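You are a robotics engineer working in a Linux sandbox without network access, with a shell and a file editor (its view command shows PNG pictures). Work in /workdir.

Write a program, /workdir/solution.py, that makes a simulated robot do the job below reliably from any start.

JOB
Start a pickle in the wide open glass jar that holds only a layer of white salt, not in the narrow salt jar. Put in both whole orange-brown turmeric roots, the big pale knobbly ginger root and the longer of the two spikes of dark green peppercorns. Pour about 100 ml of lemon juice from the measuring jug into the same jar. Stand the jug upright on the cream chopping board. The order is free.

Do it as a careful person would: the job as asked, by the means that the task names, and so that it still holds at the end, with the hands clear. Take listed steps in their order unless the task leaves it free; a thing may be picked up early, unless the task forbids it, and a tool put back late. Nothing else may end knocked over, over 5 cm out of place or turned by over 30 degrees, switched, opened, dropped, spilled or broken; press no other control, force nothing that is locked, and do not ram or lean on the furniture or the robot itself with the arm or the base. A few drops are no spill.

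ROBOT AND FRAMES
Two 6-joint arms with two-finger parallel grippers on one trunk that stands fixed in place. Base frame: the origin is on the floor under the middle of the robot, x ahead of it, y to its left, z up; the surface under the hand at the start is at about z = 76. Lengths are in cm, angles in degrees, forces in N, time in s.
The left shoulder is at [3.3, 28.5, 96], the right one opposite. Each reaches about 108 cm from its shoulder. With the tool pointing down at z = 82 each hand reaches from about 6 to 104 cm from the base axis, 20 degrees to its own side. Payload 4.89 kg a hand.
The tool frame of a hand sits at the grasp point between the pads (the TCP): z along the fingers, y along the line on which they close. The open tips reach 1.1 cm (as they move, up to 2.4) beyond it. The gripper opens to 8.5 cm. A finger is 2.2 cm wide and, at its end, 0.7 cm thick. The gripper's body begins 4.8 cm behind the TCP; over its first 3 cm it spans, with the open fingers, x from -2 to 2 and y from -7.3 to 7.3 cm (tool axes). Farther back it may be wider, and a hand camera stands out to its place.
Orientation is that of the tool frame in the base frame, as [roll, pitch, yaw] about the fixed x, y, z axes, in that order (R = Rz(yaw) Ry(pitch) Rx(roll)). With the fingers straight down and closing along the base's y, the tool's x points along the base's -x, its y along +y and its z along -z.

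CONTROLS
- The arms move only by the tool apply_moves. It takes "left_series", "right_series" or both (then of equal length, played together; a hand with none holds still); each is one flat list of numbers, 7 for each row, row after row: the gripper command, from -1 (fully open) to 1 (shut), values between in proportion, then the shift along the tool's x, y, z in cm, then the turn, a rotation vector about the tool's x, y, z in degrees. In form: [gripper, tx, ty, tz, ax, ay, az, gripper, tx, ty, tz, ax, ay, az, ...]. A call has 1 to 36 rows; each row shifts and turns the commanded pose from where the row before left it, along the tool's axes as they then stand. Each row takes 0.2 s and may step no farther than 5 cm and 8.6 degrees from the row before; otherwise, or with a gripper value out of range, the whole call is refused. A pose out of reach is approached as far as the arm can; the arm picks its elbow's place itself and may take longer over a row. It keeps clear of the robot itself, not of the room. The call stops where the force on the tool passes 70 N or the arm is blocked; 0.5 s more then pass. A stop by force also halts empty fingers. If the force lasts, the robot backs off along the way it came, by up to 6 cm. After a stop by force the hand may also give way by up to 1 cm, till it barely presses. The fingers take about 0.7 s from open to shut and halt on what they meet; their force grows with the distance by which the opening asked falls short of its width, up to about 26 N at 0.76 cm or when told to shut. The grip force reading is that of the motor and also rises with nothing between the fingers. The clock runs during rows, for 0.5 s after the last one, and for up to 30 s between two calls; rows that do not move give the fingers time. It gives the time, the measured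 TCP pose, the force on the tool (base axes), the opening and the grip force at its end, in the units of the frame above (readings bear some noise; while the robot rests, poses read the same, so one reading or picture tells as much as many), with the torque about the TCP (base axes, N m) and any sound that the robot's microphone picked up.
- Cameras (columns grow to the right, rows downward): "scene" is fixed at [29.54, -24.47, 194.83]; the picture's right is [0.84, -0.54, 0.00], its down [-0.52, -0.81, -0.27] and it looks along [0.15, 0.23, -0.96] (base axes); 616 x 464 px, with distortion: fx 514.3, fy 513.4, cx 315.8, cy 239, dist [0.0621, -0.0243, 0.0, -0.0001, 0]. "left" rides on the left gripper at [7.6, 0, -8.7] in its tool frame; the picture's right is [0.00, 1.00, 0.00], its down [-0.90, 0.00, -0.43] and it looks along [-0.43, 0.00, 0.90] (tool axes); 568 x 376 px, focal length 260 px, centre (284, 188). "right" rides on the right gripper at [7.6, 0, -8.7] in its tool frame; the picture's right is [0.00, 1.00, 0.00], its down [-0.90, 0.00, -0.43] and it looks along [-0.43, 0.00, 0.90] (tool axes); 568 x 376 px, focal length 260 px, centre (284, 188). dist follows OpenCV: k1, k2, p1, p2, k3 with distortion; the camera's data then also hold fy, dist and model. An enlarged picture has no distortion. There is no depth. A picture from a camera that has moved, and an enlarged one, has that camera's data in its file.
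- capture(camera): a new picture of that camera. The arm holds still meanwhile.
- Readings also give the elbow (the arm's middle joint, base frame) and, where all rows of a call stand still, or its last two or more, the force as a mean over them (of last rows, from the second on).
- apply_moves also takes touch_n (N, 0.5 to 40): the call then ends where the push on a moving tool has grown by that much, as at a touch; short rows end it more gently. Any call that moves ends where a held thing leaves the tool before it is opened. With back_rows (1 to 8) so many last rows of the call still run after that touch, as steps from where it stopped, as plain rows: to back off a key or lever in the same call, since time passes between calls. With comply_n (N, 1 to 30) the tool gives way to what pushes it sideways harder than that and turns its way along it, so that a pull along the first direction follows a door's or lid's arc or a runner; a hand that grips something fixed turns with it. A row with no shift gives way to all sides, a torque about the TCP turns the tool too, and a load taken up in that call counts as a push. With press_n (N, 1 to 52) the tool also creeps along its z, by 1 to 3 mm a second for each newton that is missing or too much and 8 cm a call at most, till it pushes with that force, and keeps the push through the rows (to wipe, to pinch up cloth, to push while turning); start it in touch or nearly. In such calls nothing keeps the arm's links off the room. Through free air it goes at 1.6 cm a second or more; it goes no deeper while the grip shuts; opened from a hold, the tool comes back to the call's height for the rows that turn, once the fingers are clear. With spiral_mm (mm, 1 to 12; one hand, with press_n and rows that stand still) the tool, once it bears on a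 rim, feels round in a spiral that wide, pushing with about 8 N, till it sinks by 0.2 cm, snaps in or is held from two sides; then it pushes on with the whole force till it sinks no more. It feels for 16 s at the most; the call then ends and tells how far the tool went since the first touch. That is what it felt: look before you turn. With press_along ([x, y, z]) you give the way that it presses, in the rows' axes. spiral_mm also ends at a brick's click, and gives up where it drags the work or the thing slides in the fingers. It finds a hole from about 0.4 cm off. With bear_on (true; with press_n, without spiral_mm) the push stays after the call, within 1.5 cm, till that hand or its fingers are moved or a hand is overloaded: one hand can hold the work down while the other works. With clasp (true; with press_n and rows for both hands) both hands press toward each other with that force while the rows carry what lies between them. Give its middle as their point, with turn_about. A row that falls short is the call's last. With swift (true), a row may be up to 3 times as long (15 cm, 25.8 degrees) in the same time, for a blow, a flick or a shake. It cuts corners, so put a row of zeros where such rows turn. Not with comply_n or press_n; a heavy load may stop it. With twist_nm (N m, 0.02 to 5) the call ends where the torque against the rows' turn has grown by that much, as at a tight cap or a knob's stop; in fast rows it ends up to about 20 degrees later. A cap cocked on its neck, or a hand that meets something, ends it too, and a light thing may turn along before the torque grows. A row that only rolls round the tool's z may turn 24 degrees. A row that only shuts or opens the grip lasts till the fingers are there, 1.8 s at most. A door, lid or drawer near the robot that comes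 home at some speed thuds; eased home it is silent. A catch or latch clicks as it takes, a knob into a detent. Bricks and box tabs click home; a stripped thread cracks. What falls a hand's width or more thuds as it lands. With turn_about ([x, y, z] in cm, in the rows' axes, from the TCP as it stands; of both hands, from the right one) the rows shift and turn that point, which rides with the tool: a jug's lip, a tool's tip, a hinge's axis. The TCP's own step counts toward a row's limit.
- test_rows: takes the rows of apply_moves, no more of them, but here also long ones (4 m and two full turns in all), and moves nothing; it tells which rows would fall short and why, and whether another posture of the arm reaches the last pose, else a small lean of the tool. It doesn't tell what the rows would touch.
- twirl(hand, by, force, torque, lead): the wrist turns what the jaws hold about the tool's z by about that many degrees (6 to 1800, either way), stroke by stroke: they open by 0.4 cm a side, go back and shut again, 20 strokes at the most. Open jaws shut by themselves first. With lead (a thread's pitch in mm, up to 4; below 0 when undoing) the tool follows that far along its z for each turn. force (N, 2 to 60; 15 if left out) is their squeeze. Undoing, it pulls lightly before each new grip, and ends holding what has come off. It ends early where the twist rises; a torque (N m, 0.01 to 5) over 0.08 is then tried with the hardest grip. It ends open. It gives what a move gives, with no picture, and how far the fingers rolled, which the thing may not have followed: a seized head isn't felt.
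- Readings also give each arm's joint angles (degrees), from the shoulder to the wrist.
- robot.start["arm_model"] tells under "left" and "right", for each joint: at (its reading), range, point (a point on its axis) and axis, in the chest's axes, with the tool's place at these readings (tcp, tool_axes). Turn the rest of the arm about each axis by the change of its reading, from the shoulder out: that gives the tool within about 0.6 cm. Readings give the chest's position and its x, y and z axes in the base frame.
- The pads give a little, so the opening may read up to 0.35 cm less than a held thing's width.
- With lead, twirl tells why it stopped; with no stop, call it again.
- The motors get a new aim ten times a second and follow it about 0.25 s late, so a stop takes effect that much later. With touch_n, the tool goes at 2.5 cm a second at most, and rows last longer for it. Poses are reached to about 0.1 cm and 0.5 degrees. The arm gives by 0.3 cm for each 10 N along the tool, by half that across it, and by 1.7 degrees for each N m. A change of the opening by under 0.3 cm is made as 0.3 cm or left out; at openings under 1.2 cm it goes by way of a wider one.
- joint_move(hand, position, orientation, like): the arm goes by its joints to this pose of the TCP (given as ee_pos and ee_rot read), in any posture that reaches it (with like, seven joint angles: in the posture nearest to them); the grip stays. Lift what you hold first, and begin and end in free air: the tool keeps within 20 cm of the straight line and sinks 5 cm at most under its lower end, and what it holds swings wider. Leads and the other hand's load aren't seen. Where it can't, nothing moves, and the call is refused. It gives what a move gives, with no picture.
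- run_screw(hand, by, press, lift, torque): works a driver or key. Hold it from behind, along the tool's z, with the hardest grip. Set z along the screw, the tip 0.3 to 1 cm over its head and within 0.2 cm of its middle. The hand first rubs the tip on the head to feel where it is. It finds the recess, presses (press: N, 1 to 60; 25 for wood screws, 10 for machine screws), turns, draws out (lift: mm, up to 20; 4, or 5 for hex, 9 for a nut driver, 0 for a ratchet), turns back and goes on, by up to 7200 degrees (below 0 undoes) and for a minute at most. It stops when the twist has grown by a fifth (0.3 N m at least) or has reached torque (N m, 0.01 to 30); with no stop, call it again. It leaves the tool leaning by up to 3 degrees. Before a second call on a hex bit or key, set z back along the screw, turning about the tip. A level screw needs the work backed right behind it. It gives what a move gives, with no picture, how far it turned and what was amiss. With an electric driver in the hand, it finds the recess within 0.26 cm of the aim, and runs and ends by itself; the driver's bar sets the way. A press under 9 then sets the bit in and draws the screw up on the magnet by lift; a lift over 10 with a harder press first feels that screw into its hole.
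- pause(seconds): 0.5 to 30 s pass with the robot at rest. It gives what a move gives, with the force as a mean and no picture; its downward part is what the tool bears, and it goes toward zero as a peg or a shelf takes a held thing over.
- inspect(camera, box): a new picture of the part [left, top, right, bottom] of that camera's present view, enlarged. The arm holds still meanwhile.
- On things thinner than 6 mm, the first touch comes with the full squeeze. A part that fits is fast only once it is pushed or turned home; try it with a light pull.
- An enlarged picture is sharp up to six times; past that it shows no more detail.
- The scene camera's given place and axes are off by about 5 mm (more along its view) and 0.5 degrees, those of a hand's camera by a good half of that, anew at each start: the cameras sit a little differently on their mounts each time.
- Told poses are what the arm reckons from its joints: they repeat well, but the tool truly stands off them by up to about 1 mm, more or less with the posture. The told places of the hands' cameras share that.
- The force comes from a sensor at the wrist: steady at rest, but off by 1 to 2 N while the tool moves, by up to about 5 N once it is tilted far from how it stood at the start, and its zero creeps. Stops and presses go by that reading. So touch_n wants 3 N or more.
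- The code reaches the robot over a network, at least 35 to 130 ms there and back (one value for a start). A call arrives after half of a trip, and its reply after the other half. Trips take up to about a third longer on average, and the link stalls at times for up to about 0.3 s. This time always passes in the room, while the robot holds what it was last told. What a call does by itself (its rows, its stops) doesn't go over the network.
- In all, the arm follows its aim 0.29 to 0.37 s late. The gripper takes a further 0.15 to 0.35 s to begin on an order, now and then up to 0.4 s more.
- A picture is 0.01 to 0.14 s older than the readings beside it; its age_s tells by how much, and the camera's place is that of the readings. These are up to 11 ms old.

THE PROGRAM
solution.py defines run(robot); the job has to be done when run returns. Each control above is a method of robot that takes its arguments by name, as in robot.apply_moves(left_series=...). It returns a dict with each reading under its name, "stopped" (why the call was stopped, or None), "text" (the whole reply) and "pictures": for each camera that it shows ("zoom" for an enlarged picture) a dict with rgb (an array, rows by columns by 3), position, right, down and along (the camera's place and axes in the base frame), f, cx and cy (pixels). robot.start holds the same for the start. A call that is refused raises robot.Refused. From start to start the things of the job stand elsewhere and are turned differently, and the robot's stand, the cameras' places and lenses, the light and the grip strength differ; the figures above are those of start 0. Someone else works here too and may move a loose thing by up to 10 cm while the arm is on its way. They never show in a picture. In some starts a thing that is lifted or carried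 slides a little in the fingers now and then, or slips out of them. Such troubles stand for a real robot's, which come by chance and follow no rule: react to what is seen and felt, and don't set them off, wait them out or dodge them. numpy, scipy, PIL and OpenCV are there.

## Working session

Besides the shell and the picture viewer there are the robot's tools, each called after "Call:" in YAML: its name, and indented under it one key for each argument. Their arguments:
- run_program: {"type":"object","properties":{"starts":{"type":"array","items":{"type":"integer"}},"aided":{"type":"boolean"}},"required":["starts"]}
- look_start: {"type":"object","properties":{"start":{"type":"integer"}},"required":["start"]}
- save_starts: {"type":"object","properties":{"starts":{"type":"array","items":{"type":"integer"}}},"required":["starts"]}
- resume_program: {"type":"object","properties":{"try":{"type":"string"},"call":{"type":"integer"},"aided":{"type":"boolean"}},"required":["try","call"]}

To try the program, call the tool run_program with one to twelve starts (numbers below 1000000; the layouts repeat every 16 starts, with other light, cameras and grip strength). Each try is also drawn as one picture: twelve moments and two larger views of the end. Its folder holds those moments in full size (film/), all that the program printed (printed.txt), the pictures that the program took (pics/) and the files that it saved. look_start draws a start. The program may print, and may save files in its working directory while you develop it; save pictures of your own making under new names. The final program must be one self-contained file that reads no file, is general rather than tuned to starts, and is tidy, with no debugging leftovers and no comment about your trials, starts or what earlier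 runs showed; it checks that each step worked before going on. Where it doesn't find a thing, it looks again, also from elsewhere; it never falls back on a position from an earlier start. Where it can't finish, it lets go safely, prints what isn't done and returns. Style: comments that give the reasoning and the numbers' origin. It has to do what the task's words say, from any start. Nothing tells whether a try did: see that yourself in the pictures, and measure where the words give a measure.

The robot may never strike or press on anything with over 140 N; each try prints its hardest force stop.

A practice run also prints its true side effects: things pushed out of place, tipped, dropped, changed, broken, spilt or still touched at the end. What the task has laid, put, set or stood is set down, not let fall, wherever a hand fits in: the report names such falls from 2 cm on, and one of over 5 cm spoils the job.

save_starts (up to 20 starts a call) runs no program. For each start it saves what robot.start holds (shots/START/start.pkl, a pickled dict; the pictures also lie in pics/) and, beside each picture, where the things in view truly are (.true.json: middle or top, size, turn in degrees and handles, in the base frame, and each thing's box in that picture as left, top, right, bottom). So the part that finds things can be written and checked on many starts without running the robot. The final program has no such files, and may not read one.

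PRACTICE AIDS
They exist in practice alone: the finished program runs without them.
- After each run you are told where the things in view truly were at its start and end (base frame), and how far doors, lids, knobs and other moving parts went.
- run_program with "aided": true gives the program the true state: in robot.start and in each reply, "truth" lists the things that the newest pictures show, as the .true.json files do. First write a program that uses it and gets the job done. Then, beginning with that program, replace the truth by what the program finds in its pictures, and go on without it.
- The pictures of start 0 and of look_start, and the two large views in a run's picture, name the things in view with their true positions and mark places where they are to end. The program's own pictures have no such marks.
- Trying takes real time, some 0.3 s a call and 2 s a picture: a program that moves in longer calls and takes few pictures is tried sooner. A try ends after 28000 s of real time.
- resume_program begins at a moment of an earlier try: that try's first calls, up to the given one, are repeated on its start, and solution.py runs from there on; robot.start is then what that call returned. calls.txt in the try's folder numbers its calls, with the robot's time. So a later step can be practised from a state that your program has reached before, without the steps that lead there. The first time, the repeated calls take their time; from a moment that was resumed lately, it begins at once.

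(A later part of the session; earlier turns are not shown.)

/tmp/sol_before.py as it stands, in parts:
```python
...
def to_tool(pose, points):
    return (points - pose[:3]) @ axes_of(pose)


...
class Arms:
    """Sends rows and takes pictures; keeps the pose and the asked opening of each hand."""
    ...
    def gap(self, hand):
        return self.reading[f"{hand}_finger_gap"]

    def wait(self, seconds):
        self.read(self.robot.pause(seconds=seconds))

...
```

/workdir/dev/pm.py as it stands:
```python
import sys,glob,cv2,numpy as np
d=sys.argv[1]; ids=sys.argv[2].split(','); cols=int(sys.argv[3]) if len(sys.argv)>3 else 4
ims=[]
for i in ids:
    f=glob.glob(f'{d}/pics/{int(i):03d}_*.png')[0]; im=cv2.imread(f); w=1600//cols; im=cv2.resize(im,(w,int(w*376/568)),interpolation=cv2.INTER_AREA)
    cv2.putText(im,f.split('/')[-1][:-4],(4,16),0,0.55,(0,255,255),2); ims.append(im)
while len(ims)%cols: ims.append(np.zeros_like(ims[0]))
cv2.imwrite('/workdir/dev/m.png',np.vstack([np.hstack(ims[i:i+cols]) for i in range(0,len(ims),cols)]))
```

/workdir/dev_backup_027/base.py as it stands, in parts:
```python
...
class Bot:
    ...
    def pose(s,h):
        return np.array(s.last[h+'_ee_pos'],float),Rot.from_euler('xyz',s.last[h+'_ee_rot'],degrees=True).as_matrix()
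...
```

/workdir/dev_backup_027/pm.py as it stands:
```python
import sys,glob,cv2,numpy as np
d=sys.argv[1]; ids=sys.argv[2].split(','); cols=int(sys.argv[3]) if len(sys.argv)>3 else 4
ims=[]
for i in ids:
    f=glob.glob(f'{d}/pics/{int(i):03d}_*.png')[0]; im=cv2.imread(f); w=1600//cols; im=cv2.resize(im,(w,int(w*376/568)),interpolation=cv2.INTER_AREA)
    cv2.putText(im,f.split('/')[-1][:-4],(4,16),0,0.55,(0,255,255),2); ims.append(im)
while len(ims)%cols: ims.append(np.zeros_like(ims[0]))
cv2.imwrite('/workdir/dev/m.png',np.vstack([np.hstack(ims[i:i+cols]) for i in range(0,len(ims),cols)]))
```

View /workdir/runs/040_start135/film.png

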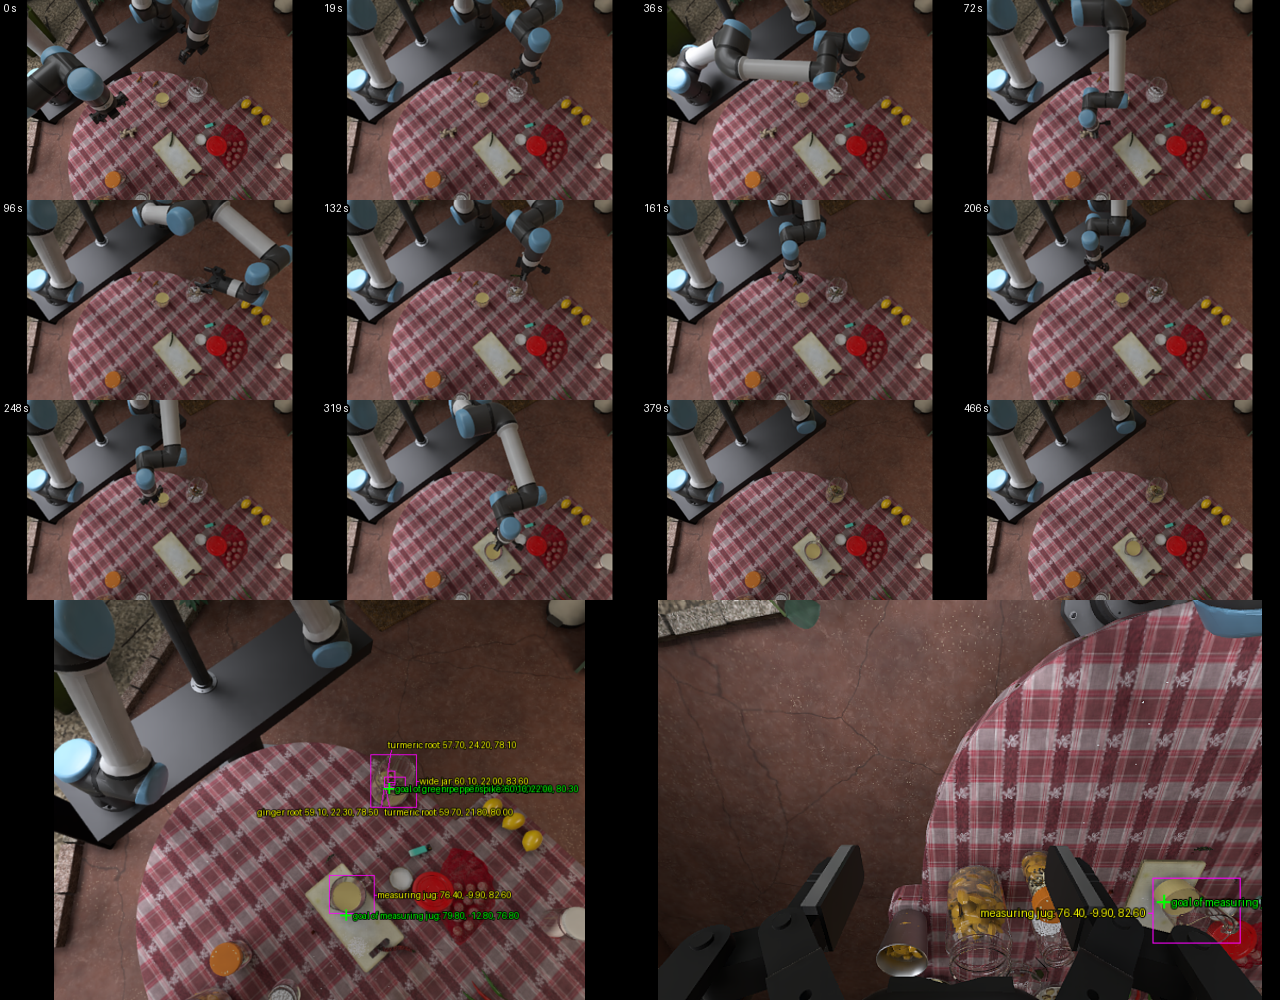

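Call:
run_program:
  starts: [136,137,138,139,140,141,142,143]

```text
start 136: the program ran to its end; ended at 368 s after 184 calls; force stops 0; side effects: none; picture: runs/041_start136/film.png
truly, at the start (base frame, cm): turmeric root middle [48.1, -18.8, 76.8], turned 114.0 degrees; wide jar middle [56.8, 22.6, 83.6], turned -74.0 degrees; turmeric root middle [58.3, -20.3, 76.8], turned -99.0 degrees; ginger root middle [84.3, -17.5, 77.4], turned -55.0 degrees; green pepper spike middle [88.5, 12.4, 77.4], turned -138.0 degrees; measuring jug middle [57.9, -0.4, 81.8], turned 75.0 degrees; chopping board top [93.8, 12.1, 76.8], turned 133.0 degrees
truly, at the end (base frame, cm): turmeric root middle [57.5, 27.2, 78.8], turned 175.0 degrees; wide jar middle [56.8, 22.6, 83.6], turned -74.0 degrees; turmeric root middle [55.3, 26.3, 78.0], turned -76.0 degrees; ginger root middle [57.8, 21.3, 78.4], turned 30.0 degrees; green pepper spike middle [58.4, 23.7, 79.2], turned -89.0 degrees; measuring jug middle [91.1, 11.3, 82.6], turned 149.0 degrees; chopping board top [93.8, 12.1, 76.8], turned 133.0 degrees
truly, parts that move: lighter button slides from 0 (shut) to 4 (open) mm: -0 at the start, -0 to -0 on the way, -0 at the end
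Done; 95 ml of juice were poured.

start 137: the program ran to its end; ended at 446 s after 214 calls; force stops 0; side effects: none; picture: runs/041_start137/film.png
truly, at the start (base frame, cm): turmeric root middle [53.5, 0.7, 76.8], turned -53.0 degrees; wide jar middle [55.4, 19.4, 83.6], turned 4.0 degrees; turmeric root middle [38.5, -23.8, 76.8], turned -173.0 degrees; ginger root middle [58.0, -17.0, 77.4], turned -37.0 degrees; green pepper spike middle [89.6, -10.2, 77.4], turned -115.0 degrees; measuring jug middle [41.3, 10.2, 81.8], turned -101.0 degrees; chopping board top [84.8, -7.8, 76.8], turned 88.0 degrees; orange lid middle [73.0, -39.0, 88.9], turned 90.0 degrees
truly, at the end (base frame, cm): wide jar middle [55.4, 19.4, 83.6], turned 4.0 degrees; ginger root middle [56.7, 19.0, 78.0], turned -100.0 degrees; measuring jug middle [80.4, -6.4, 82.6], turned 116.0 degrees; chopping board top [84.8, -7.8, 76.8], turned 88.0 degrees
truly, parts that move: lighter button slides from 0 (shut) to 4 (open) mm: -0 at the start, -0 to -0 on the way, -0 at the end
Trouble: the fingers are not flat on the jug's handle and wall.
Done; 98 ml of juice were poured.

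start 138: the program ran to its end; ended at 334 s after 157 calls; force stops 0; side effects: none; picture: runs/041_start138/film.png
truly, at the start (base frame, cm): turmeric root middle [39.5, -6.8, 76.8], turned 9.0 degrees; wide jar middle [55.9, 9.6, 83.6], turned -82.0 degrees; turmeric root middle [29.4, -29.6, 76.8], turned -170.0 degrees; ginger root middle [56.4, -32.7, 77.4], turned -91.0 degrees; green pepper spike middle [86.4, -22.0, 77.4], turned -20.0 degrees; measuring jug middle [61.2, -6.5, 81.8], turned 163.0 degrees; chopping board top [84.8, -22.8, 76.8], turned 88.0 degrees
truly, at the end (base frame, cm): turmeric root middle [58.4, 12.2, 78.3], turned 116.0 degrees; wide jar middle [55.9, 9.6, 83.6], turned -82.0 degrees; turmeric root middle [56.1, 10.4, 80.2], turned 45.0 degrees; ginger root middle [56.2, 10.0, 78.4], turned 137.0 degrees; green pepper spike middle [58.0, 7.8, 80.3], turned -56.0 degrees; measuring jug middle [84.4, -22.3, 82.6], turned -26.0 degrees; chopping board top [84.8, -22.8, 76.8], turned 88.0 degrees
truly, parts that move: lighter button slides from 0 (shut) to 4 (open) mm: -0 at the start, -0 to -0 on the way, -0 at the end
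Done; 93 ml of juice were poured.

start 139: the program ran to its end; ended at 879 s after 575 calls; force stops 0; side effects: jug tipped; spilled 239 ml or g; jug was dropped, not set down; something was spilt; picture: runs/041_start139/film.png
truly, at the start (base frame, cm): turmeric root middle [42.6, 19.4, 76.8], turned 169.0 degrees; wide jar middle [65.5, 26.5, 83.6], turned -104.0 degrees; turmeric root middle [44.5, -11.0, 76.8], turned 47.0 degrees; ginger root middle [49.7, -27.8, 77.4], turned 171.0 degrees; green pepper spike middle [78.4, -7.2, 77.4], turned 138.0 degrees; measuring jug middle [41.1, 7.9, 81.8], turned -161.0 degrees; chopping board top [79.8, -7.8, 76.8], turned 88.0 degrees
truly, at the end (base frame, cm): turmeric root middle [69.5, 27.5, 78.8], turned -35.0 degrees; wide jar middle [65.6, 26.5, 83.6], turned -105.0 degrees; turmeric root middle [64.6, 29.1, 78.0], turned -11.0 degrees; ginger root middle [65.5, 26.7, 78.0], turned 5.0 degrees; green pepper spike middle [66.0, 29.4, 81.9], turned -116.0 degrees; measuring jug middle [32.8, 78.1, 3.9], turned -113.0 degrees; chopping board top [79.8, -7.8, 76.8], turned 88.0 degrees
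truly, parts that move: lighter button slides from 0 (shut) to 4 (open) mm: -0 at the start, -0 to -0 on the way, -0 at the end
Trouble: the left hand stopped on its way: stopped in row 19 (left hand): the held thing left the tool; the commanded pose is now the measured one.
Trouble: the jug did not touch down where it should.
Trouble: the jug is nowhere in sight.
Trouble: the jug is nowhere in sight.
Trouble: the jug is nowhere in sight.
Trouble: the jug is nowhere in sight.
Trouble: the jug is nowhere in sight.
Trouble: the jug is nowhere in sight.
Trouble: the jug is nowhere in sight.
Trouble: the jug is nowhere in sight.
Trouble: the jug is nowhere in sight.
Trouble: the jug is nowhere in sight.
Not done: 100 ml of juice into the jar; the jug onto the board.

start 140: the program ran to its end; ended at 376 s after 184 calls; force stops 0; side effects: none; picture: runs/041_start140/film.png
truly, at the start (base frame, cm): turmeric root middle [27.4, 0.7, 76.8], turned -54.0 degrees; wide jar middle [60.1, 21.7, 83.6], turned 166.0 degrees; turmeric root middle [26.4, -9.9, 76.8], turned -150.0 degrees; ginger root middle [52.1, 2.2, 77.4], turned -164.0 degrees; green pepper spike middle [81.8, -4.7, 77.4], turned -2.0 degrees; measuring jug middle [45.0, 17.3, 81.8], turned -96.0 degrees; chopping board top [79.8, -7.7, 76.8], turned 88.0 degrees
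truly, at the end (base frame, cm): turmeric root middle [61.9, 21.7, 77.8], turned 42.0 degrees; wide jar middle [60.1, 21.7, 83.6], turned 166.0 degrees; turmeric root middle [64.3, 23.8, 78.8], turned 64.0 degrees; ginger root middle [59.2, 22.7, 79.0], turned -138.0 degrees; measuring jug middle [77.8, -6.4, 82.6], turned 105.0 degrees; chopping board top [79.8, -7.7, 76.8], turned 88.0 degrees
truly, parts that move: lighter button slides from 0 (shut) to 4 (open) mm: -0 at the start, -0 to -0 on the way, -0 at the end
Done; 97 ml of juice were poured.

start 141: the program ran to its end; ended at 436 s after 197 calls; force stops 0; side effects: none; picture: runs/041_start141/film.png
truly, at the start (base frame, cm): turmeric root middle [46.9, -12.5, 76.8], turned 93.0 degrees; wide jar middle [60.1, 17.0, 83.6], turned 90.0 degrees; turmeric root middle [32.5, -42.9, 76.8], turned 166.0 degrees; ginger root middle [62.2, -28.8, 77.4], turned 87.0 degrees; green pepper spike middle [79.8, -15.0, 77.4], turned 164.0 degrees; measuring jug middle [52.5, 0.2, 81.8], turned 108.0 degrees; chopping board top [79.8, -17.8, 76.8], turned 88.0 degrees
truly, at the end (base frame, cm): wide jar middle [60.1, 17.0, 83.6], turned 90.0 degrees; turmeric root middle [59.7, 17.1, 80.6], turned 149.0 degrees; ginger root middle [60.5, 17.0, 78.4], turned 89.0 degrees; green pepper spike middle [61.4, 17.0, 79.3], turned -25.0 degrees; measuring jug middle [73.2, -16.5, 82.6], turned 118.0 degrees; chopping board top [79.8, -17.8, 76.8], turned 88.0 degrees; orange lid middle [68.0, -49.0, 88.9], turned 90.0 degrees
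truly, parts that move: lighter button slides from 0 (shut) to 4 (open) mm: -0 at the start, -0 to -0 on the way, -0 at the end
Done; 103 ml of juice were poured.

start 142: the program ran to its end; ended at 389 s after 183 calls; force stops 0; side effects: none; picture: runs/041_start142/film.png
truly, at the start (base frame, cm): turmeric root middle [41.6, -27.4, 76.8], turned 111.0 degrees; wide jar middle [60.0, 21.6, 83.6], turned 86.0 degrees; turmeric root middle [36.9, -15.3, 76.8], turned -156.0 degrees; ginger root middle [61.1, 4.1, 77.4], turned -55.0 degrees; green pepper spike middle [85.8, -12.3, 77.4], turned 68.0 degrees; measuring jug middle [39.7, 5.4, 81.8], turned 22.0 degrees; chopping board top [84.8, -12.7, 76.8], turned 88.0 degrees
truly, at the end (base frame, cm): turmeric root middle [63.9, 24.3, 78.4], turned 16.0 degrees; wide jar middle [60.0, 21.6, 83.6], turned 86.0 degrees; ginger root middle [59.5, 21.6, 78.4], turned -67.0 degrees; measuring jug middle [77.9, -11.3, 82.6], turned 119.0 degrees; chopping board top [84.8, -12.7, 76.8], turned 88.0 degrees
Done; 103 ml of juice were poured.

start 143: the program ran to its end; ended at 398 s after 191 calls; force stops 0; side effects: none; picture: runs/041_start143/film.png
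truly, at the start (base frame, cm): turmeric root middle [31.6, -10.9, 76.8], turned 129.0 degrees; wide jar middle [67.8, 13.1, 83.6], turned -15.0 degrees; turmeric root middle [44.2, -23.8, 76.8], turned -101.0 degrees; ginger root middle [76.8, -36.6, 77.4], turned -4.0 degrees; green pepper spike middle [80.3, -15.4, 77.4], turned 84.0 degrees; measuring jug middle [43.7, 4.2, 81.8], turned 20.0 degrees; chopping board top [84.8, -17.7, 76.8], turned 88.0 degrees; orange lid middle [73.0, -49.0, 88.9], turned 90.0 degrees; small pickle jar middle [73.0, -49.0, 82.9], turned 90.0 degrees
truly, at the end (base frame, cm): turmeric root middle [66.7, 15.3, 78.7], turned 91.0 degrees; wide jar middle [67.9, 13.2, 83.6], turned -15.0 degrees; ginger root middle [68.8, 12.7, 78.5], turned 53.0 degrees; green pepper spike middle [67.0, 16.5, 79.1], turned -3.0 degrees; measuring jug middle [77.6, -16.6, 82.6], turned 135.0 degrees
truly, parts that move: lighter button slides from 0 (shut) to 4 (open) mm: -0 at the start, -0 to -0 on the way, -0 at the end
Done; 102 ml of juice were poured.
```

```bash
cd /workdir; sed -n '130,200p' runs/041_start139/calls.txt | awk '{printf "%s:%s:%s  ",$1,$2,$4} END{print ""}'; ls runs/041_start139/pics | grep png | sed -n '20,50p' | tr '\n' ' '; cat dev/shim.py; cat dev/mk.sh
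```

```text
130:276.9:apply_moves  131:279.4:apply_moves  132:281.1:apply_moves  133:282.4:apply_moves  134:285.8:apply_moves  135:285.9:capture  136:290.2:apply_moves  137:291.2:pause  138:291.3:inspect  139:294.6:apply_moves  140:295.6:pause  141:295.7:inspect  142:296.8:pause  143:296.9:capture  144:299.9:apply_moves  145:300.9:pause  146:301.0:inspect  147:302.2:pause  148:302.3:capture  149:305.4:apply_moves  150:305.4:capture  151:308.8:apply_moves  152:309.8:pause  153:309.9:capture  154:312.7:apply_moves  155:313.8:pause  156:313.8:capture  157:315.5:apply_moves  158:316.6:pause  159:316.6:capture  160:320.6:apply_moves  161:324.2:apply_moves  162:325.3:pause  163:325.4:capture  164:327.3:apply_moves  165:328.4:pause  166:328.4:capture  167:330.6:apply_moves  168:331.6:pause  169:331.7:capture  170:333.6:apply_moves  171:334.7:pause  172:334.7:capture  173:335.6:apply_moves  174:337.3:apply_moves  175:339.6:apply_moves  176:339.7:capture  177:344.0:apply_moves  178:345.1:pause  179:345.2:inspect  180:347.6:apply_moves  181:348.6:pause  182:348.7:inspect  183:349.8:pause  184:349.9:capture  185:353.6:apply_moves  186:354.6:pause  187:354.7:inspect  188:356.0:pause  189:356.0:capture  190:360.0:apply_moves  191:360.0:capture  192:363.8:apply_moves  193:364.9:pause  194:365.0:inspect  195:366.2:pause  196:366.3:capture  197:370.3:apply_moves  198:371.4:pause  199:371.5:capture  200:374.3:apply_moves  
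094_left.png 104_zoom.png 113_zoom.png 116_left.png 120_left.png 129_zoom.png 138_zoom.png 141_zoom.png 144_zoom.png 148_left.png 165_scene.png 168_zoom.png 171_zoom.png 173_left.png 177_zoom.png 179_left.png 181_scene.png 184_left.png 187_left.png 190_left.png 195_right.png 198_right.png 201_right.png 204_right.png 208_scene.png 211_zoom.png 214_zoom.png 216_left.png 219_zoom.png 221_left.png 224_scene.png 
# ---------------- development shim
Arms.measured=lambda s,h: s.pose[h]
import pickle, sys, os, time
np.set_printoptions(precision=2, suppress=True, linewidth=200, legacy='1.25')
LAST={'truth':[], 'n':0}; SC=[]
def NOTE(*a,**k): SC.append(a)
def DBG(job,*a): print(f"[{job.arms.reading['time_s']:.0f}]",*[round(float(x),2) if isinstance(x,(float,np.floating)) else x for x in a],flush=True)
def _save(self,v,camera,load):
    LAST['n']+=1; f=sys._getframe(2); who=f.f_code.co_name+'-'+f.f_back.f_code.co_name
    pickle.dump(dict(pic=v.camera,hidden=self.hidden(camera,load) if camera in HANDS else (),truth=LAST['truth'],camera=camera,pose=self.measured(camera) if camera in HANDS else None,loaded=load is not None,time=self.reading['time_s']),open(f"v{LAST['n']:03d}_{who}.pkl",'wb'))
    return v
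_look=Arms.look; _scene=Arms.scene
def look(self,hand,load=None,around=None): return _save(self,_look(self,hand,load,around),hand,load)
def scene(self): return _save(self,_scene(self),'scene',None)
Arms.look=look; Arms.scene=scene
def TRUE(n): return [t for t in LAST['truth'] if t['name']==n]
def INHAND(job):
    t=TRUE('measuring jug'); p=job.arms.measured(job.hand)
    return t and (to_tool(p,np.array(t[0]['centre'])),to_tool(p,np.array(t[0]['handles'][0])),t[0]['tilt'])
def RELEASE(job): pass
def WATCH(job): pass
_sight=Cell.sight
def sight(self,kind,place):
    SC.clear(); r=_sight(self,kind,place)
    if not r: DBG(self,'  no sight',kind,place,'v',LAST['n'],SC)
    elif apart(r[1],place)>3: DBG(self,'  sight off',kind,place,r[1],'v',LAST['n'])
    return r
Cell.sight=sight
_play=Arms.play
def play(self,hand,poses,**o):
    ok=_play(self,hand,poses,**o); m=self.measured(hand); d=m-poses[-1]; d[5]=wrap(d[5])
    if not ok: print('  !! play',self.reading['time_s'],sys._getframe(2).f_code.co_name,(self.reading['stopped'] or '')[:110],d,self.reading[hand+'_force'],[l[:150] for l in self.reading['text'].split('\n') if 'reach' in l])
    h=[l for l in self.reading['text'].split('\n') if l.startswith('heard')]
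    if h: print('  ',self.reading['time_s'],h)
    return ok
Arms.play=play
class Spy:
    def __init__(s,r): s.r=r; s.start=r.start; s.Refused=r.Refused; LAST['truth']=r.start.get('truth',[]); s.known={}
    def __getattr__(s,n):
        def f(**k):
            r=getattr(s.r,n)(**k)
            if 'truth' in r and 'left_ee_pos' in r:
                for name in {t['name'] for t in r['truth']}:
                    if name in ('peppercorn','garlic bulb'): continue
                    now=[np.array(t.get('centre',t.get('top'))) for t in r['truth'] if t['name']==name]
                    old=s.known.get(name,[])
                    if len(now)<len(old): continue
                    for p in now if len(now)==len(old) else []:
                        d=min(np.linalg.norm(o-p) for o in old)
                        near=min(np.linalg.norm(r[h+'_ee_pos']-p)+99*(r[h+'_finger_gap']>6) for h in HANDS)
                        if d>1 and near>12 and not any(apart(p,j)<6 for j in s.known.get('wide jar',[]) if name!='wide jar'): print('  ** MOVED',r['time_s'],name,round(d,1),p,[r[h+'_ee_pos'] for h in HANDS])
                    s.known[name]=now
                LAST['truth']=r['truth']
            return r
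        return f
_run=run
def run(robot):
    import traceback, contextlib
    t0=time.time()
    with open('log.txt','w') as f, contextlib.redirect_stdout(f):
        try: _run(Spy(robot))
        except Exception as e: traceback.print_exc(file=f)
    L=open('log.txt').read().split('\n')
    print('\n'.join([l[:120] for l in L[:-2] if l.startswith('Trouble') or 'MOVED' in l][:6]+L[-2:-1]), round(time.time()-t0),'s real',round(time.process_time()),'s cpu')
cd /workdir; cat dev/p1_head.py dev/p2_kin.py dev/p3_vis.py dev/p4_glass.py dev/p5_plan.py dev/p6_arms.py dev/p7_job.py "$@" > solution.py; python3 -m py_compile solution.py
```

View /workdir/runs/041_start139/film.png

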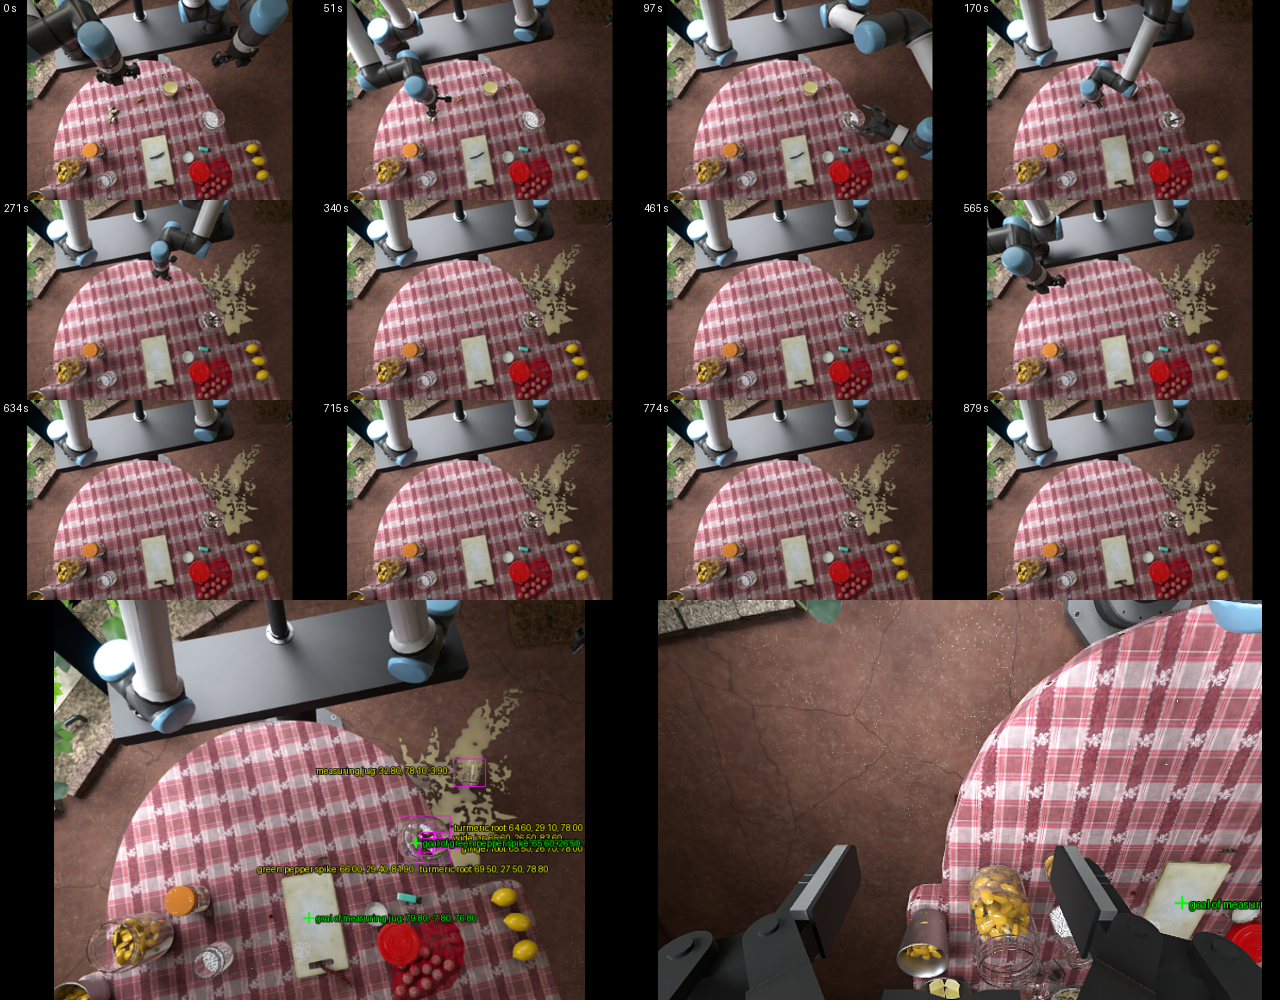

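```bash
cd /workdir; sed -n '108,133p' runs/041_start139/calls.txt | awk '{printf "%s:%s:%s  ",$1,$2,$4} END{print ""}'; python3 dev/pm.py runs/041_start139 141,144,148,165 2; cat dev/replay90.py | head -40; cat dev/p2_kin.py
```

```text
108:225.8:apply_moves  109:227.6:apply_moves  110:229.1:apply_moves  111:230.2:pause  112:230.2:inspect  113:232.6:apply_moves  114:233.6:pause  115:233.7:inspect  116:234.7:apply_moves  117:235.8:pause  118:235.8:inspect  119:240.5:apply_moves  120:241.6:pause  121:241.8:capture  122:242.7:apply_moves  123:246.5:apply_moves  124:248.8:apply_moves  125:251.6:apply_moves  126:257.0:apply_moves  127:261.1:apply_moves  128:266.0:apply_moves  129:270.9:apply_moves  130:276.9:apply_moves  131:279.4:apply_moves  132:281.1:apply_moves  133:282.4:apply_moves  
import sys,glob,json,cv2,numpy as np
np.set_printoptions(precision=2,suppress=True,linewidth=200,legacy='1.25')
sys.path.insert(0,'/workdir'); import solution as S
def view(d,i):
    f=glob.glob(f'{d}/pics/{i:03d}_*.png')[0]; c=json.load(open(f[:-3]+'json'))
    c={k:(np.array(v,float) if isinstance(v,list) else v) for k,v in c.items()}; c['rgb']=cv2.imread(f)[...,::-1].copy()
    return S.View(c)
d='runs/033_start90'
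board=S.Board(np.array([84.9,-22.7]),88)
for i in (64,68,90,93,115,119,241,244):
    v=view(d,i)
    ss=S.find_solids(v,'turmeric',np.array([29.4,-29.6]),14,board)
    print(i,v.position,v.camera['along'],v.camera['right'],[(s.centre,s.floor,len(s.points)) for s in ss])
    for s in ss[:1]:
        ways=S.pinches(s)
        ps=S.plan_picks(s,ways[:80],S.PARKED,[])
        print('   best ways',[(round(w[0],1),w[1],w[2],round(w[3],1)) for w in ways[:3]])
        print('   picks',len(ps),[(p.hand,p.grasp,round(p.load.width,1)) for p in ps[:3]])

# ------------------------------------------------------------------------------- poses
# A pose is [x, y, z, lean x, lean y, yaw]. The yaw is the heading of the tool's -x (away
# from its camera) with the fingers down; the lean then swings the fingers toward that
# level direction. Such poses interpolate linearly, and a held jug stays upright at lean 0.

UP = np.array([0.0, 0.0, 1.0])
FINGERS_DOWN = np.diag([-1.0, 1.0, -1.0])


def heading(angle):
    return np.stack([np.cos(np.radians(angle)), np.sin(np.radians(angle))], -1)


def bearing(vector):
    return np.degrees(np.arctan2(vector[1], vector[0]))


def wrap(angle):
    return (angle + 180.0) % 360.0 - 180.0


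def apart(a, b):
    return np.linalg.norm(np.asarray(a)[..., :2] - np.asarray(b)[..., :2], axis=-1)


def make_pose(xy, z, yaw, lean=(0.0, 0.0)):
    return np.array([xy[0], xy[1], z, lean[0], lean[1], yaw], float)


def raised(pose, by):
    return pose + [0, 0, by, 0, 0, 0]


def alike(a, b, cm, degrees):
    turned = max(apart(a[3:], b[3:]), abs(wrap(a[5] - b[5])))
    return np.linalg.norm(a[:3] - b[:3]) < cm and turned < degrees


def at_height(xy, z):
    return np.concatenate([xy, np.broadcast_to(z, np.shape(xy)[:-1])[..., None]], -1)


def axes_of(poses):
    """The tool's axes, as columns, for one pose or many."""
    zero = np.zeros_like(poses[..., 5])
    lean = Rotation.from_rotvec(np.stack([poses[..., 4], -poses[..., 3], zero], -1), degrees=True)
    yaw = Rotation.from_rotvec(np.stack([zero, zero, poses[..., 5]], -1), degrees=True)
    return (lean * yaw).as_matrix() @ FINGERS_DOWN


def pose_from(position, axes):
    z = axes[:, 2]
    lean = z[:2] / max(np.hypot(*z[:2]), 1e-9) * np.degrees(np.arccos(np.clip(-z[2], -1, 1)))
    back = Rotation.from_rotvec([-lean[1], lean[0], 0], degrees=True).apply(-axes[:, 0])
    return make_pose(position, position[2], bearing(back), lean)


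def to_base(poses, points):
    """Points given in the tool's frame, in the base frame."""
    return points @ np.swapaxes(axes_of(poses), -1, -2) + poses[..., None, :3]


def to_tool(pose, points):
    return (points - pose[:3]) @ axes_of(pose)


def along_path(waypoints, step, turn, eased=False):
    """Poses from the first waypoint to the last, at most step cm and turn degrees apart."""
    waypoints = np.array(waypoints)
    waypoints[:, 5] = np.unwrap(waypoints[:, 5], period=360)
    change = np.diff(waypoints, axis=0)
    turned = np.linalg.norm(change[:, 3:5], axis=1) + np.abs(change[:, 5])
    cost = np.maximum(np.linalg.norm(change[:, :3], axis=1) / step, turned / turn) + 1e-6
    marks = np.concatenate([[0], np.cumsum(cost)])
    ramp = np.array([0.1, 0.3, 0.5, 0.7, 0.9] if eased else [])     # a second up to speed
    cruise = np.ones(max(int(np.ceil(marks[-1] - 2 * ramp.sum())), 1))
    done = np.cumsum(np.concatenate([[0], ramp, cruise, ramp[::-1]]))
    return np.stack([np.interp(done / done[-1] * marks[-1], marks, w) for w in waypoints.T], 1)


# ---------------------------------------------------------------------- reach and room
# Link lengths and joint ranges are those of robot.start["arm_model"]. The left arm is the
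# mirror image of the right one.

HANDS = ("left", "right")
SHOULDER = {"left": np.array([6.0, 42.0, 96.0]), "right": np.array([6.0, -42.0, 96.0])}
UPPER_ARM, FOREARM, WRIST_SIDE, WRIST_LINK, HAND_LENGTH = 42.5, 39.2, 13.4, 10.0, 24.2
# The ranges less a margin, which also keeps off the stretched elbow and the straight wrist.
JOINT_LOW = np.array([-100, -70, 8, -55, 12, -170])
JOINT_HIGH = np.array([120, 100, 155, 262, 168, 170])
PARKED = {"left": make_pose((36, 62), 118, 0), "right": make_pose((36, -62), 118, 0)}
LINK_RADIUS = 6.0


def solve_arm(hand, poses):
    """Joint angles (NaN out of reach) and points along the arm, from the shoulder out."""
    mirror = np.array([1, -1 if hand == "left" else 1, 1])
    axes = axes_of(poses)
    x, z = axes[..., 0] * mirror, axes[..., 2] * mirror
    wrist = (poses[:, :3] - SHOULDER[hand]) * mirror - HAND_LENGTH * z

    def dot(a, b):
        return np.sum(a * b, -1)

    with np.errstate(invalid="ignore"):
        q1 = np.arctan2(wrist[:, 1], wrist[:, 0]) - np.arcsin(WRIST_SIDE / apart(wrist, [0, 0]))
        out = at_height(heading(np.degrees(q1)), 0.0)
        side = np.cross(UP, out)
        pitch = np.arctan2(-dot(z, out), -z[:, 2])
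        link = out * np.cos(pitch)[:, None] - UP * np.sin(pitch)[:, None]
        end = wrist - WRIST_LINK * link - WRIST_SIDE * side
        q3 = np.arccos((dot(end, end) - UPPER_ARM ** 2 - FOREARM ** 2) / (2 * UPPER_ARM * FOREARM))
    q2 = (np.arctan2(dot(end, out), end[:, 2])
          - np.arctan2(FOREARM * np.sin(q3), UPPER_ARM + FOREARM * np.cos(q3)))
    q5 = np.arccos(np.clip(dot(z, side), -1, 1))
    q6 = np.arctan2(dot(np.cross(x, link), z), -dot(link, x))
    elbow = UPPER_ARM * (out * np.sin(q2)[:, None] + UP * np.cos(q2)[:, None])
    points = [elbow * k + WRIST_SIDE * side for k in np.linspace(0, 1, 5)]
    points += [elbow + (end - elbow) * k for k in np.linspace(0, 1, 5)]
    points += [end + WRIST_SIDE * side, wrist]
    return (np.degrees(np.stack([q1, q2, q3, q2 + q3 - pitch, q5, q6], 1)),
            np.stack(points, 1) * mirror + SHOULDER[hand])


def joint_slack(joints):
    """Degrees left to the nearest limit, pose by pose; negative out of reach."""
    return np.nan_to_num(np.minimum(joints - JOINT_LOW, JOINT_HIGH - joints).min(1), nan=-90.0)


def slack(hand, *poses):
    return joint_slack(solve_arm(hand, np.array(poses))[0]).min()


def first_in_reach(hand, poses):
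    """The first of some poses at which the elbow is still well bent."""
    return poses[np.argmax(np.nan_to_num(solve_arm(hand, poses)[0][:, 2]) > JOINT_LOW[2] + 12)]


def leaning_out(hand, pose):
    """The pose with the fingers leant ever farther away from the shoulder, which adds reach."""
    outward = heading(bearing(pose[:3] - SHOULDER[hand]))
    return pose + np.arange(0, 55, 5)[:, None] * [0, 0, 0, *outward, 0]


def fingertip(gap):
    """How far the tips reach beyond the TCP: they swing forward as they close."""
    return np.interp(gap, [2.0, 3.5, 5.5, 8.5], [2.4, 2.3, 2.0, 1.1])


def hand_points(gap):
    """Points on the gripper's outline in the tool frame (measured with the other camera)."""
    half, tip = gap / 2, fingertip(gap)
    corners = np.array([[1.1, half + 0.7, tip], [1.1, half + 1.4, tip - 0.8],
                        [1.2, half + 1.4, tip - 4.0], [1.4, half + 3.1, tip - 4.9],
                        [1.2, 6.3 + 0.2 * half, tip - 9.3]])
    finger = np.concatenate([np.linspace(a, b, 4) for a, b in zip(corners, corners[1:])])
    rings = [at_height(3.9 * heading(np.arange(0, 360, 45)), z) for z in (-10, -14, -18)]
    boxes = [[x, y, z] for y in (-1.7, 1.7)
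             for x, z in ((-5.6, -8.3), (-5.6, -12.3), (6.3, -9.3), (8.8, -8.2), (10, -10.6))]
    palm = [[x, y, -4.8] for x in (-2, 2) for y in (-2, 0, 2)]
    return np.concatenate([finger * [i, j, 1] for i in (-1, 1) for j in (-1, 1)]
                          + rings + [boxes, palm])


def room(hand, poses, carried, obstacles):
    """Pose by pose, the least distance of the arm and of what it carries (points in the
    tool frame) from the obstacles (upright cylinders: x, y, radius, top) and the robot."""
    links = np.nan_to_num(solve_arm(hand, poses)[1])
    moving = to_base(poses, carried)
    points = np.concatenate([moving, links[:, 7:]], 1)
    radius = np.repeat([0.0, LINK_RADIUS], [moving.shape[1], links.shape[1] - 7])
    least = links[:, 7:, 2].min(1) - LINK_RADIUS - TABLE - 3     # low things lie about
    for x, y, size, top in obstacles:
        aside, above = apart(points, [x, y]) - size, points[..., 2] - top
        distance = np.where((aside > 0) & (above > 0), np.hypot(aside, above),
                            np.maximum(aside, above))
        least = np.minimum(least, (distance - radius).min(1))
    other = HANDS[hand == "left"]
    idle = np.concatenate([solve_arm(other, PARKED[other][None])[1][0],
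                           to_base(PARKED[other], np.outer([0, -8, -16], UP))])
    to_idle = np.linalg.norm(points[:, ::3, None] - idle, axis=-1).min((1, 2)) - 2 * LINK_RADIUS
    to_own = np.linalg.norm(moving[:, ::2, None] - links[:, None, :10], axis=-1).min((1, 2))
    to_trunk = moving[..., 0].min(1) - 12.0
    return np.min([least, to_idle, to_own - LINK_RADIUS, to_trunk], axis=0)


def find_route(hand, start, goal, carried, obstacles, upright=False, not_over=None):
    """Waypoints of a free way from start to goal, or None.

    A short way may be straight. A long one goes up till all that is carried is higher than
    the jar, wherever that now stands, and if need be higher still or round the side. The
    wrist turns whichever way its range allows.
    """
    cruise = JAR_RIM + 3 + start[2] - to_base(start, carried)[:, 2].min()
    detours = [distance * heading(bearing(goal - start) + angle)
               for distance in (8, 16, 26) for angle in (90, -90, 45, -45, 135, -135)]
    turn = wrap(goal[5] - start[5])
    heights = [TABLE] * int(apart(start, goal) < 12) + [cruise, cruise + 7, cruise + 14]

    def lifted(pose, height):
        top = raised(pose, max(height - pose[2], 0))
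        choices = np.linspace(top, pose, 12) if upright else leaning_out(hand, top)
        return first_in_reach(hand, choices)

    for detour, height, spin in product([(0, 0), *detours], heights,
                                        (turn, turn - np.copysign(360, turn))):
        end = np.append(goal[:5], start[5] + spin)
        middle = (start + end) / 2 + [*detour, 0, 0, 0, 0]
        between = (start, middle, end) if height > TABLE else (middle,)
        route = [start, *(lifted(pose, height) for pose in between), end]
        poses = along_path(route, 2.5, 8.0)
        joints = solve_arm(hand, poses)[0]
        spare = joint_slack(joints)
        if spare.min() < min(0, spare[0]) or not np.abs(np.diff(joints, axis=0)).max() < 25:
            continue
        free = room(hand, poses, carried, obstacles)
        if free[-1] < 0.3:
            return None
        if not_over is not None:
            free = np.minimum(free, apart(poses, not_over) - JUG_RADIUS)
        # 3 cm of room on the way; near or above the ends no more than they have themselves.
        near = [f - 0.3 + 0.15 * apart(poses, p) for f, p in ((free[0], start), (free[-1], end))]
        if np.all(free >= np.minimum(3.0, np.minimum(*near))):
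            return route
    return None
```

View /workdir/dev/m.png

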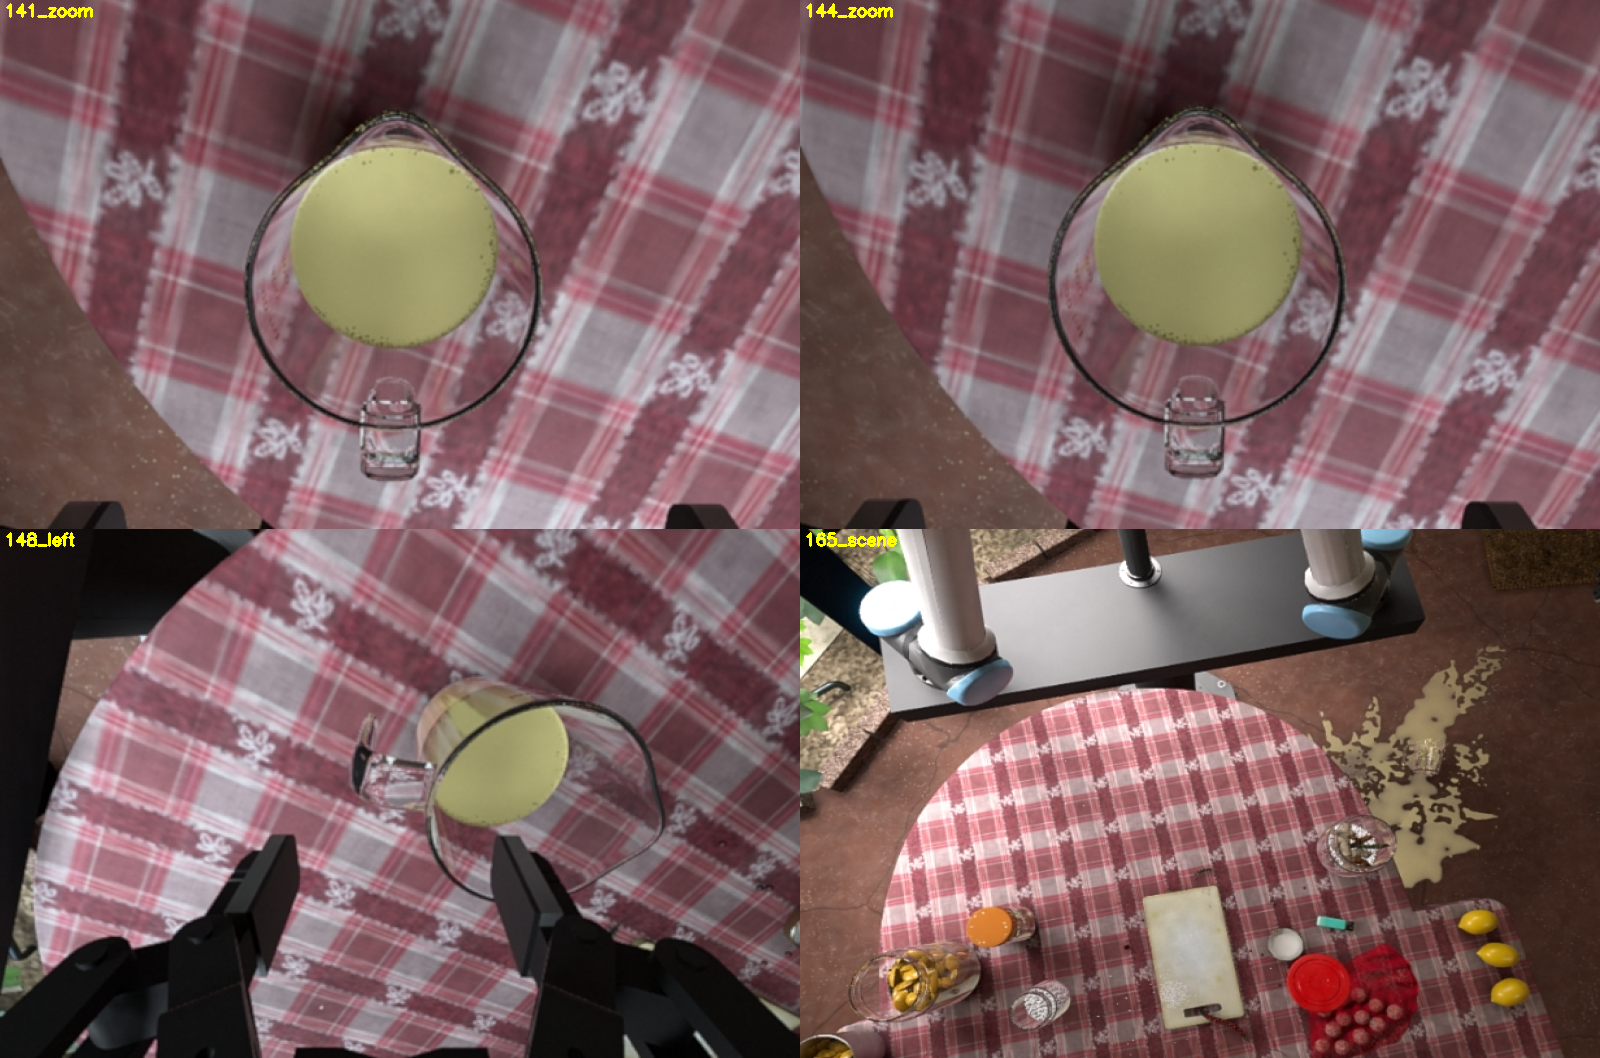

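```bash
cd /workdir; cat > dev/exp9.py <<'EOF'

def run(robot):
    arms=Arms(robot); r=robot.start
    print(r['text'][:1500])
    hand='left'
    for k in range(2):
        r=robot.capture(camera=hand)
        t=[t for t in r.get('truth',[]) if t['name']=='measuring jug']
        p=arms.pose[hand]
        print('pose',p,'gap',arms.gap(hand),t and (to_tool(p,np.array(t[0]['centre'])),to_tool(p,np.array(t[0]['handles'][0])),t[0]['tilt'],t[0]['centre']))
        if k==0: arms.wait(0.5)
    robot.capture(camera='scene')
EOF
sh dev/mk.sh dev/shim.py dev/exp9.py
```

```text
(no output)
```

Call:
resume_program:
  try: "041_start139"
  call: 125
  aided: true

```text
start 139: the program ran to its end; ended at 253 s after 4 calls; force stops 0; side effects: jug is still touched; picture: runs/042_start139/film.png
truly, at the start (base frame, cm): turmeric root middle [42.6, 19.4, 76.8], turned 169.0 degrees; wide jar middle [65.5, 26.5, 83.6], turned -104.0 degrees; turmeric root middle [44.5, -11.0, 76.8], turned 47.0 degrees; ginger root middle [49.7, -27.8, 77.4], turned 171.0 degrees; green pepper spike middle [78.4, -7.2, 77.4], turned 138.0 degrees; measuring jug middle [41.1, 7.9, 81.8], turned -161.0 degrees; chopping board top [79.8, -7.8, 76.8], turned 88.0 degrees
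truly, at the end (base frame, cm): turmeric root middle [69.4, 27.7, 79.1], turned -23.0 degrees; wide jar middle [65.5, 26.5, 83.6], turned -104.0 degrees; turmeric root middle [64.3, 29.1, 78.2], turned -7.0 degrees; ginger root middle [65.5, 26.8, 78.2], turned 6.0 degrees; green pepper spike middle [65.9, 29.5, 82.0], turned -114.0 degrees; measuring jug middle [41.0, 7.9, 84.9], turned -161.0 degrees; chopping board top [79.8, -7.8, 76.8], turned 88.0 degrees; green pepper spike middle [64.5, -2.2, 76.5], turned 90.0 degrees
time_s: 251.6
left_ee_pos: [36.78, 5.26, 88.08]
left_ee_rot: [176.7, 0.0, 119.6]
left_force: [0.2, 0.2, -4.5]
left_wrist_torque: [-0.16, 0.24, -0.01]
left_finger_gap: 3.87
left_grip_force: 40.5
left_joint angles: [35.4, 8.8, 0.0, 122.8, 132.9, 93.0, -25.1]
left_elbow: [10.9, 37.7, 138.0]
right_ee_pos: [36.02, -61.97, 118.06]
right_ee_rot: [-179.9, 0.3, -179.8]
right_force: [-0.4, 0.0, 0.1]
right_wrist_torque: [0.01, -0.05, 0.03]
right_finger_gap: 8.51
right_grip_force: 0.1
right_joint angles: [-55.6, -21.2, 0.0, 101.5, 80.7, 89.8, -55.8]
right_elbow: [-2.11, -28.91, 135.61]
left joints allow a turn about the tool's z of: [150.0, -200.0]
chest position: [0.01, 0.01, 96.0]
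chest axes: [[1.0, 0.0, 0.0], [0.0, 1.0, 0.0], [0.0, 0.0, 1.0]]
pose [ 36.78   5.26  88.08   2.87   1.63 -60.4 ] gap 3.87 (array([0.21, 4.78, 3.46]), array([ 1.3 , -1.35,  2.71]), 1, [41.0, 7.9, 84.9])
pose [ 36.78   5.26  88.07   2.87   1.63 -60.4 ] gap 3.87 (array([0.21, 4.78, 3.45]), array([ 1.3 , -1.35,  2.7 ]), 1, [41.0, 7.9, 84.9])
```

Call:
resume_program:
  try: "041_start139"
  call: 126
  aided: true

```text
start 139: the program ran to its end; ended at 258 s after 4 calls; force stops 0; side effects: jug is still touched; picture: runs/043_start139/film.png
truly, at the start (base frame, cm): turmeric root middle [42.6, 19.4, 76.8], turned 169.0 degrees; wide jar middle [65.5, 26.5, 83.6], turned -104.0 degrees; turmeric root middle [44.5, -11.0, 76.8], turned 47.0 degrees; ginger root middle [49.7, -27.8, 77.4], turned 171.0 degrees; green pepper spike middle [78.4, -7.2, 77.4], turned 138.0 degrees; measuring jug middle [41.1, 7.9, 81.8], turned -161.0 degrees; chopping board top [79.8, -7.8, 76.8], turned 88.0 degrees
truly, at the end (base frame, cm): turmeric root middle [69.4, 27.7, 79.1], turned -23.0 degrees; wide jar middle [65.5, 26.5, 83.6], turned -104.0 degrees; turmeric root middle [64.3, 29.1, 78.2], turned -7.0 degrees; ginger root middle [65.5, 26.8, 78.2], turned 6.0 degrees; green pepper spike middle [65.9, 29.5, 82.0], turned -114.0 degrees; measuring jug middle [47.5, 19.8, 99.9], turned -107.0 degrees; chopping board top [79.8, -7.8, 76.8], turned 88.0 degrees; green pepper spike middle [64.5, -2.2, 76.5], turned 90.0 degrees; lighter middle [80.6, 20.1, 76.6], turned 68.0 degrees
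time_s: 257.0
left_ee_pos: [47.16, 15.06, 103.3]
left_ee_rot: [179.1, 0.7, 173.5]
left_force: [-0.2, -0.1, -4.2]
left_wrist_torque: [-0.22, 0.01, 0.0]
left_finger_gap: 3.87
left_grip_force: 40.4
left_joint angles: [17.9, -0.5, 0.0, 106.9, 106.9, 91.0, 11.4]
left_elbow: [5.5, 41.4, 138.5]
right_ee_pos: [36.02, -61.97, 118.06]
right_ee_rot: [-179.9, 0.3, -179.8]
right_force: [-0.3, 0.2, -0.4]
right_wrist_torque: [-0.03, -0.03, 0.03]
right_finger_gap: 8.51
right_grip_force: 0.1
right_joint angles: [-55.6, -21.2, 0.0, 101.5, 80.7, 89.8, -55.8]
right_elbow: [-2.11, -28.91, 135.61]
left joints allow a turn about the tool's z of: [180.0, -160.0]
chest position: [0.01, 0.01, 96.0]
chest axes: [[1.0, 0.0, 0.0], [0.0, 1.0, 0.0], [0.0, 0.0, 1.0]]
pose [ 47.16  15.06 103.3    0.8    0.82  -6.49] gap 3.87 (array([0.25, 4.79, 3.47]), array([ 1.35, -1.36,  2.66]), 1, [47.5, 19.9, 99.9])
pose [ 47.15  15.03 103.29   0.8    0.81  -6.59] gap 3.87 (array([0.24, 4.72, 3.46]), array([ 1.33, -1.43,  2.65]), 1, [47.5, 19.8, 99.9])
```

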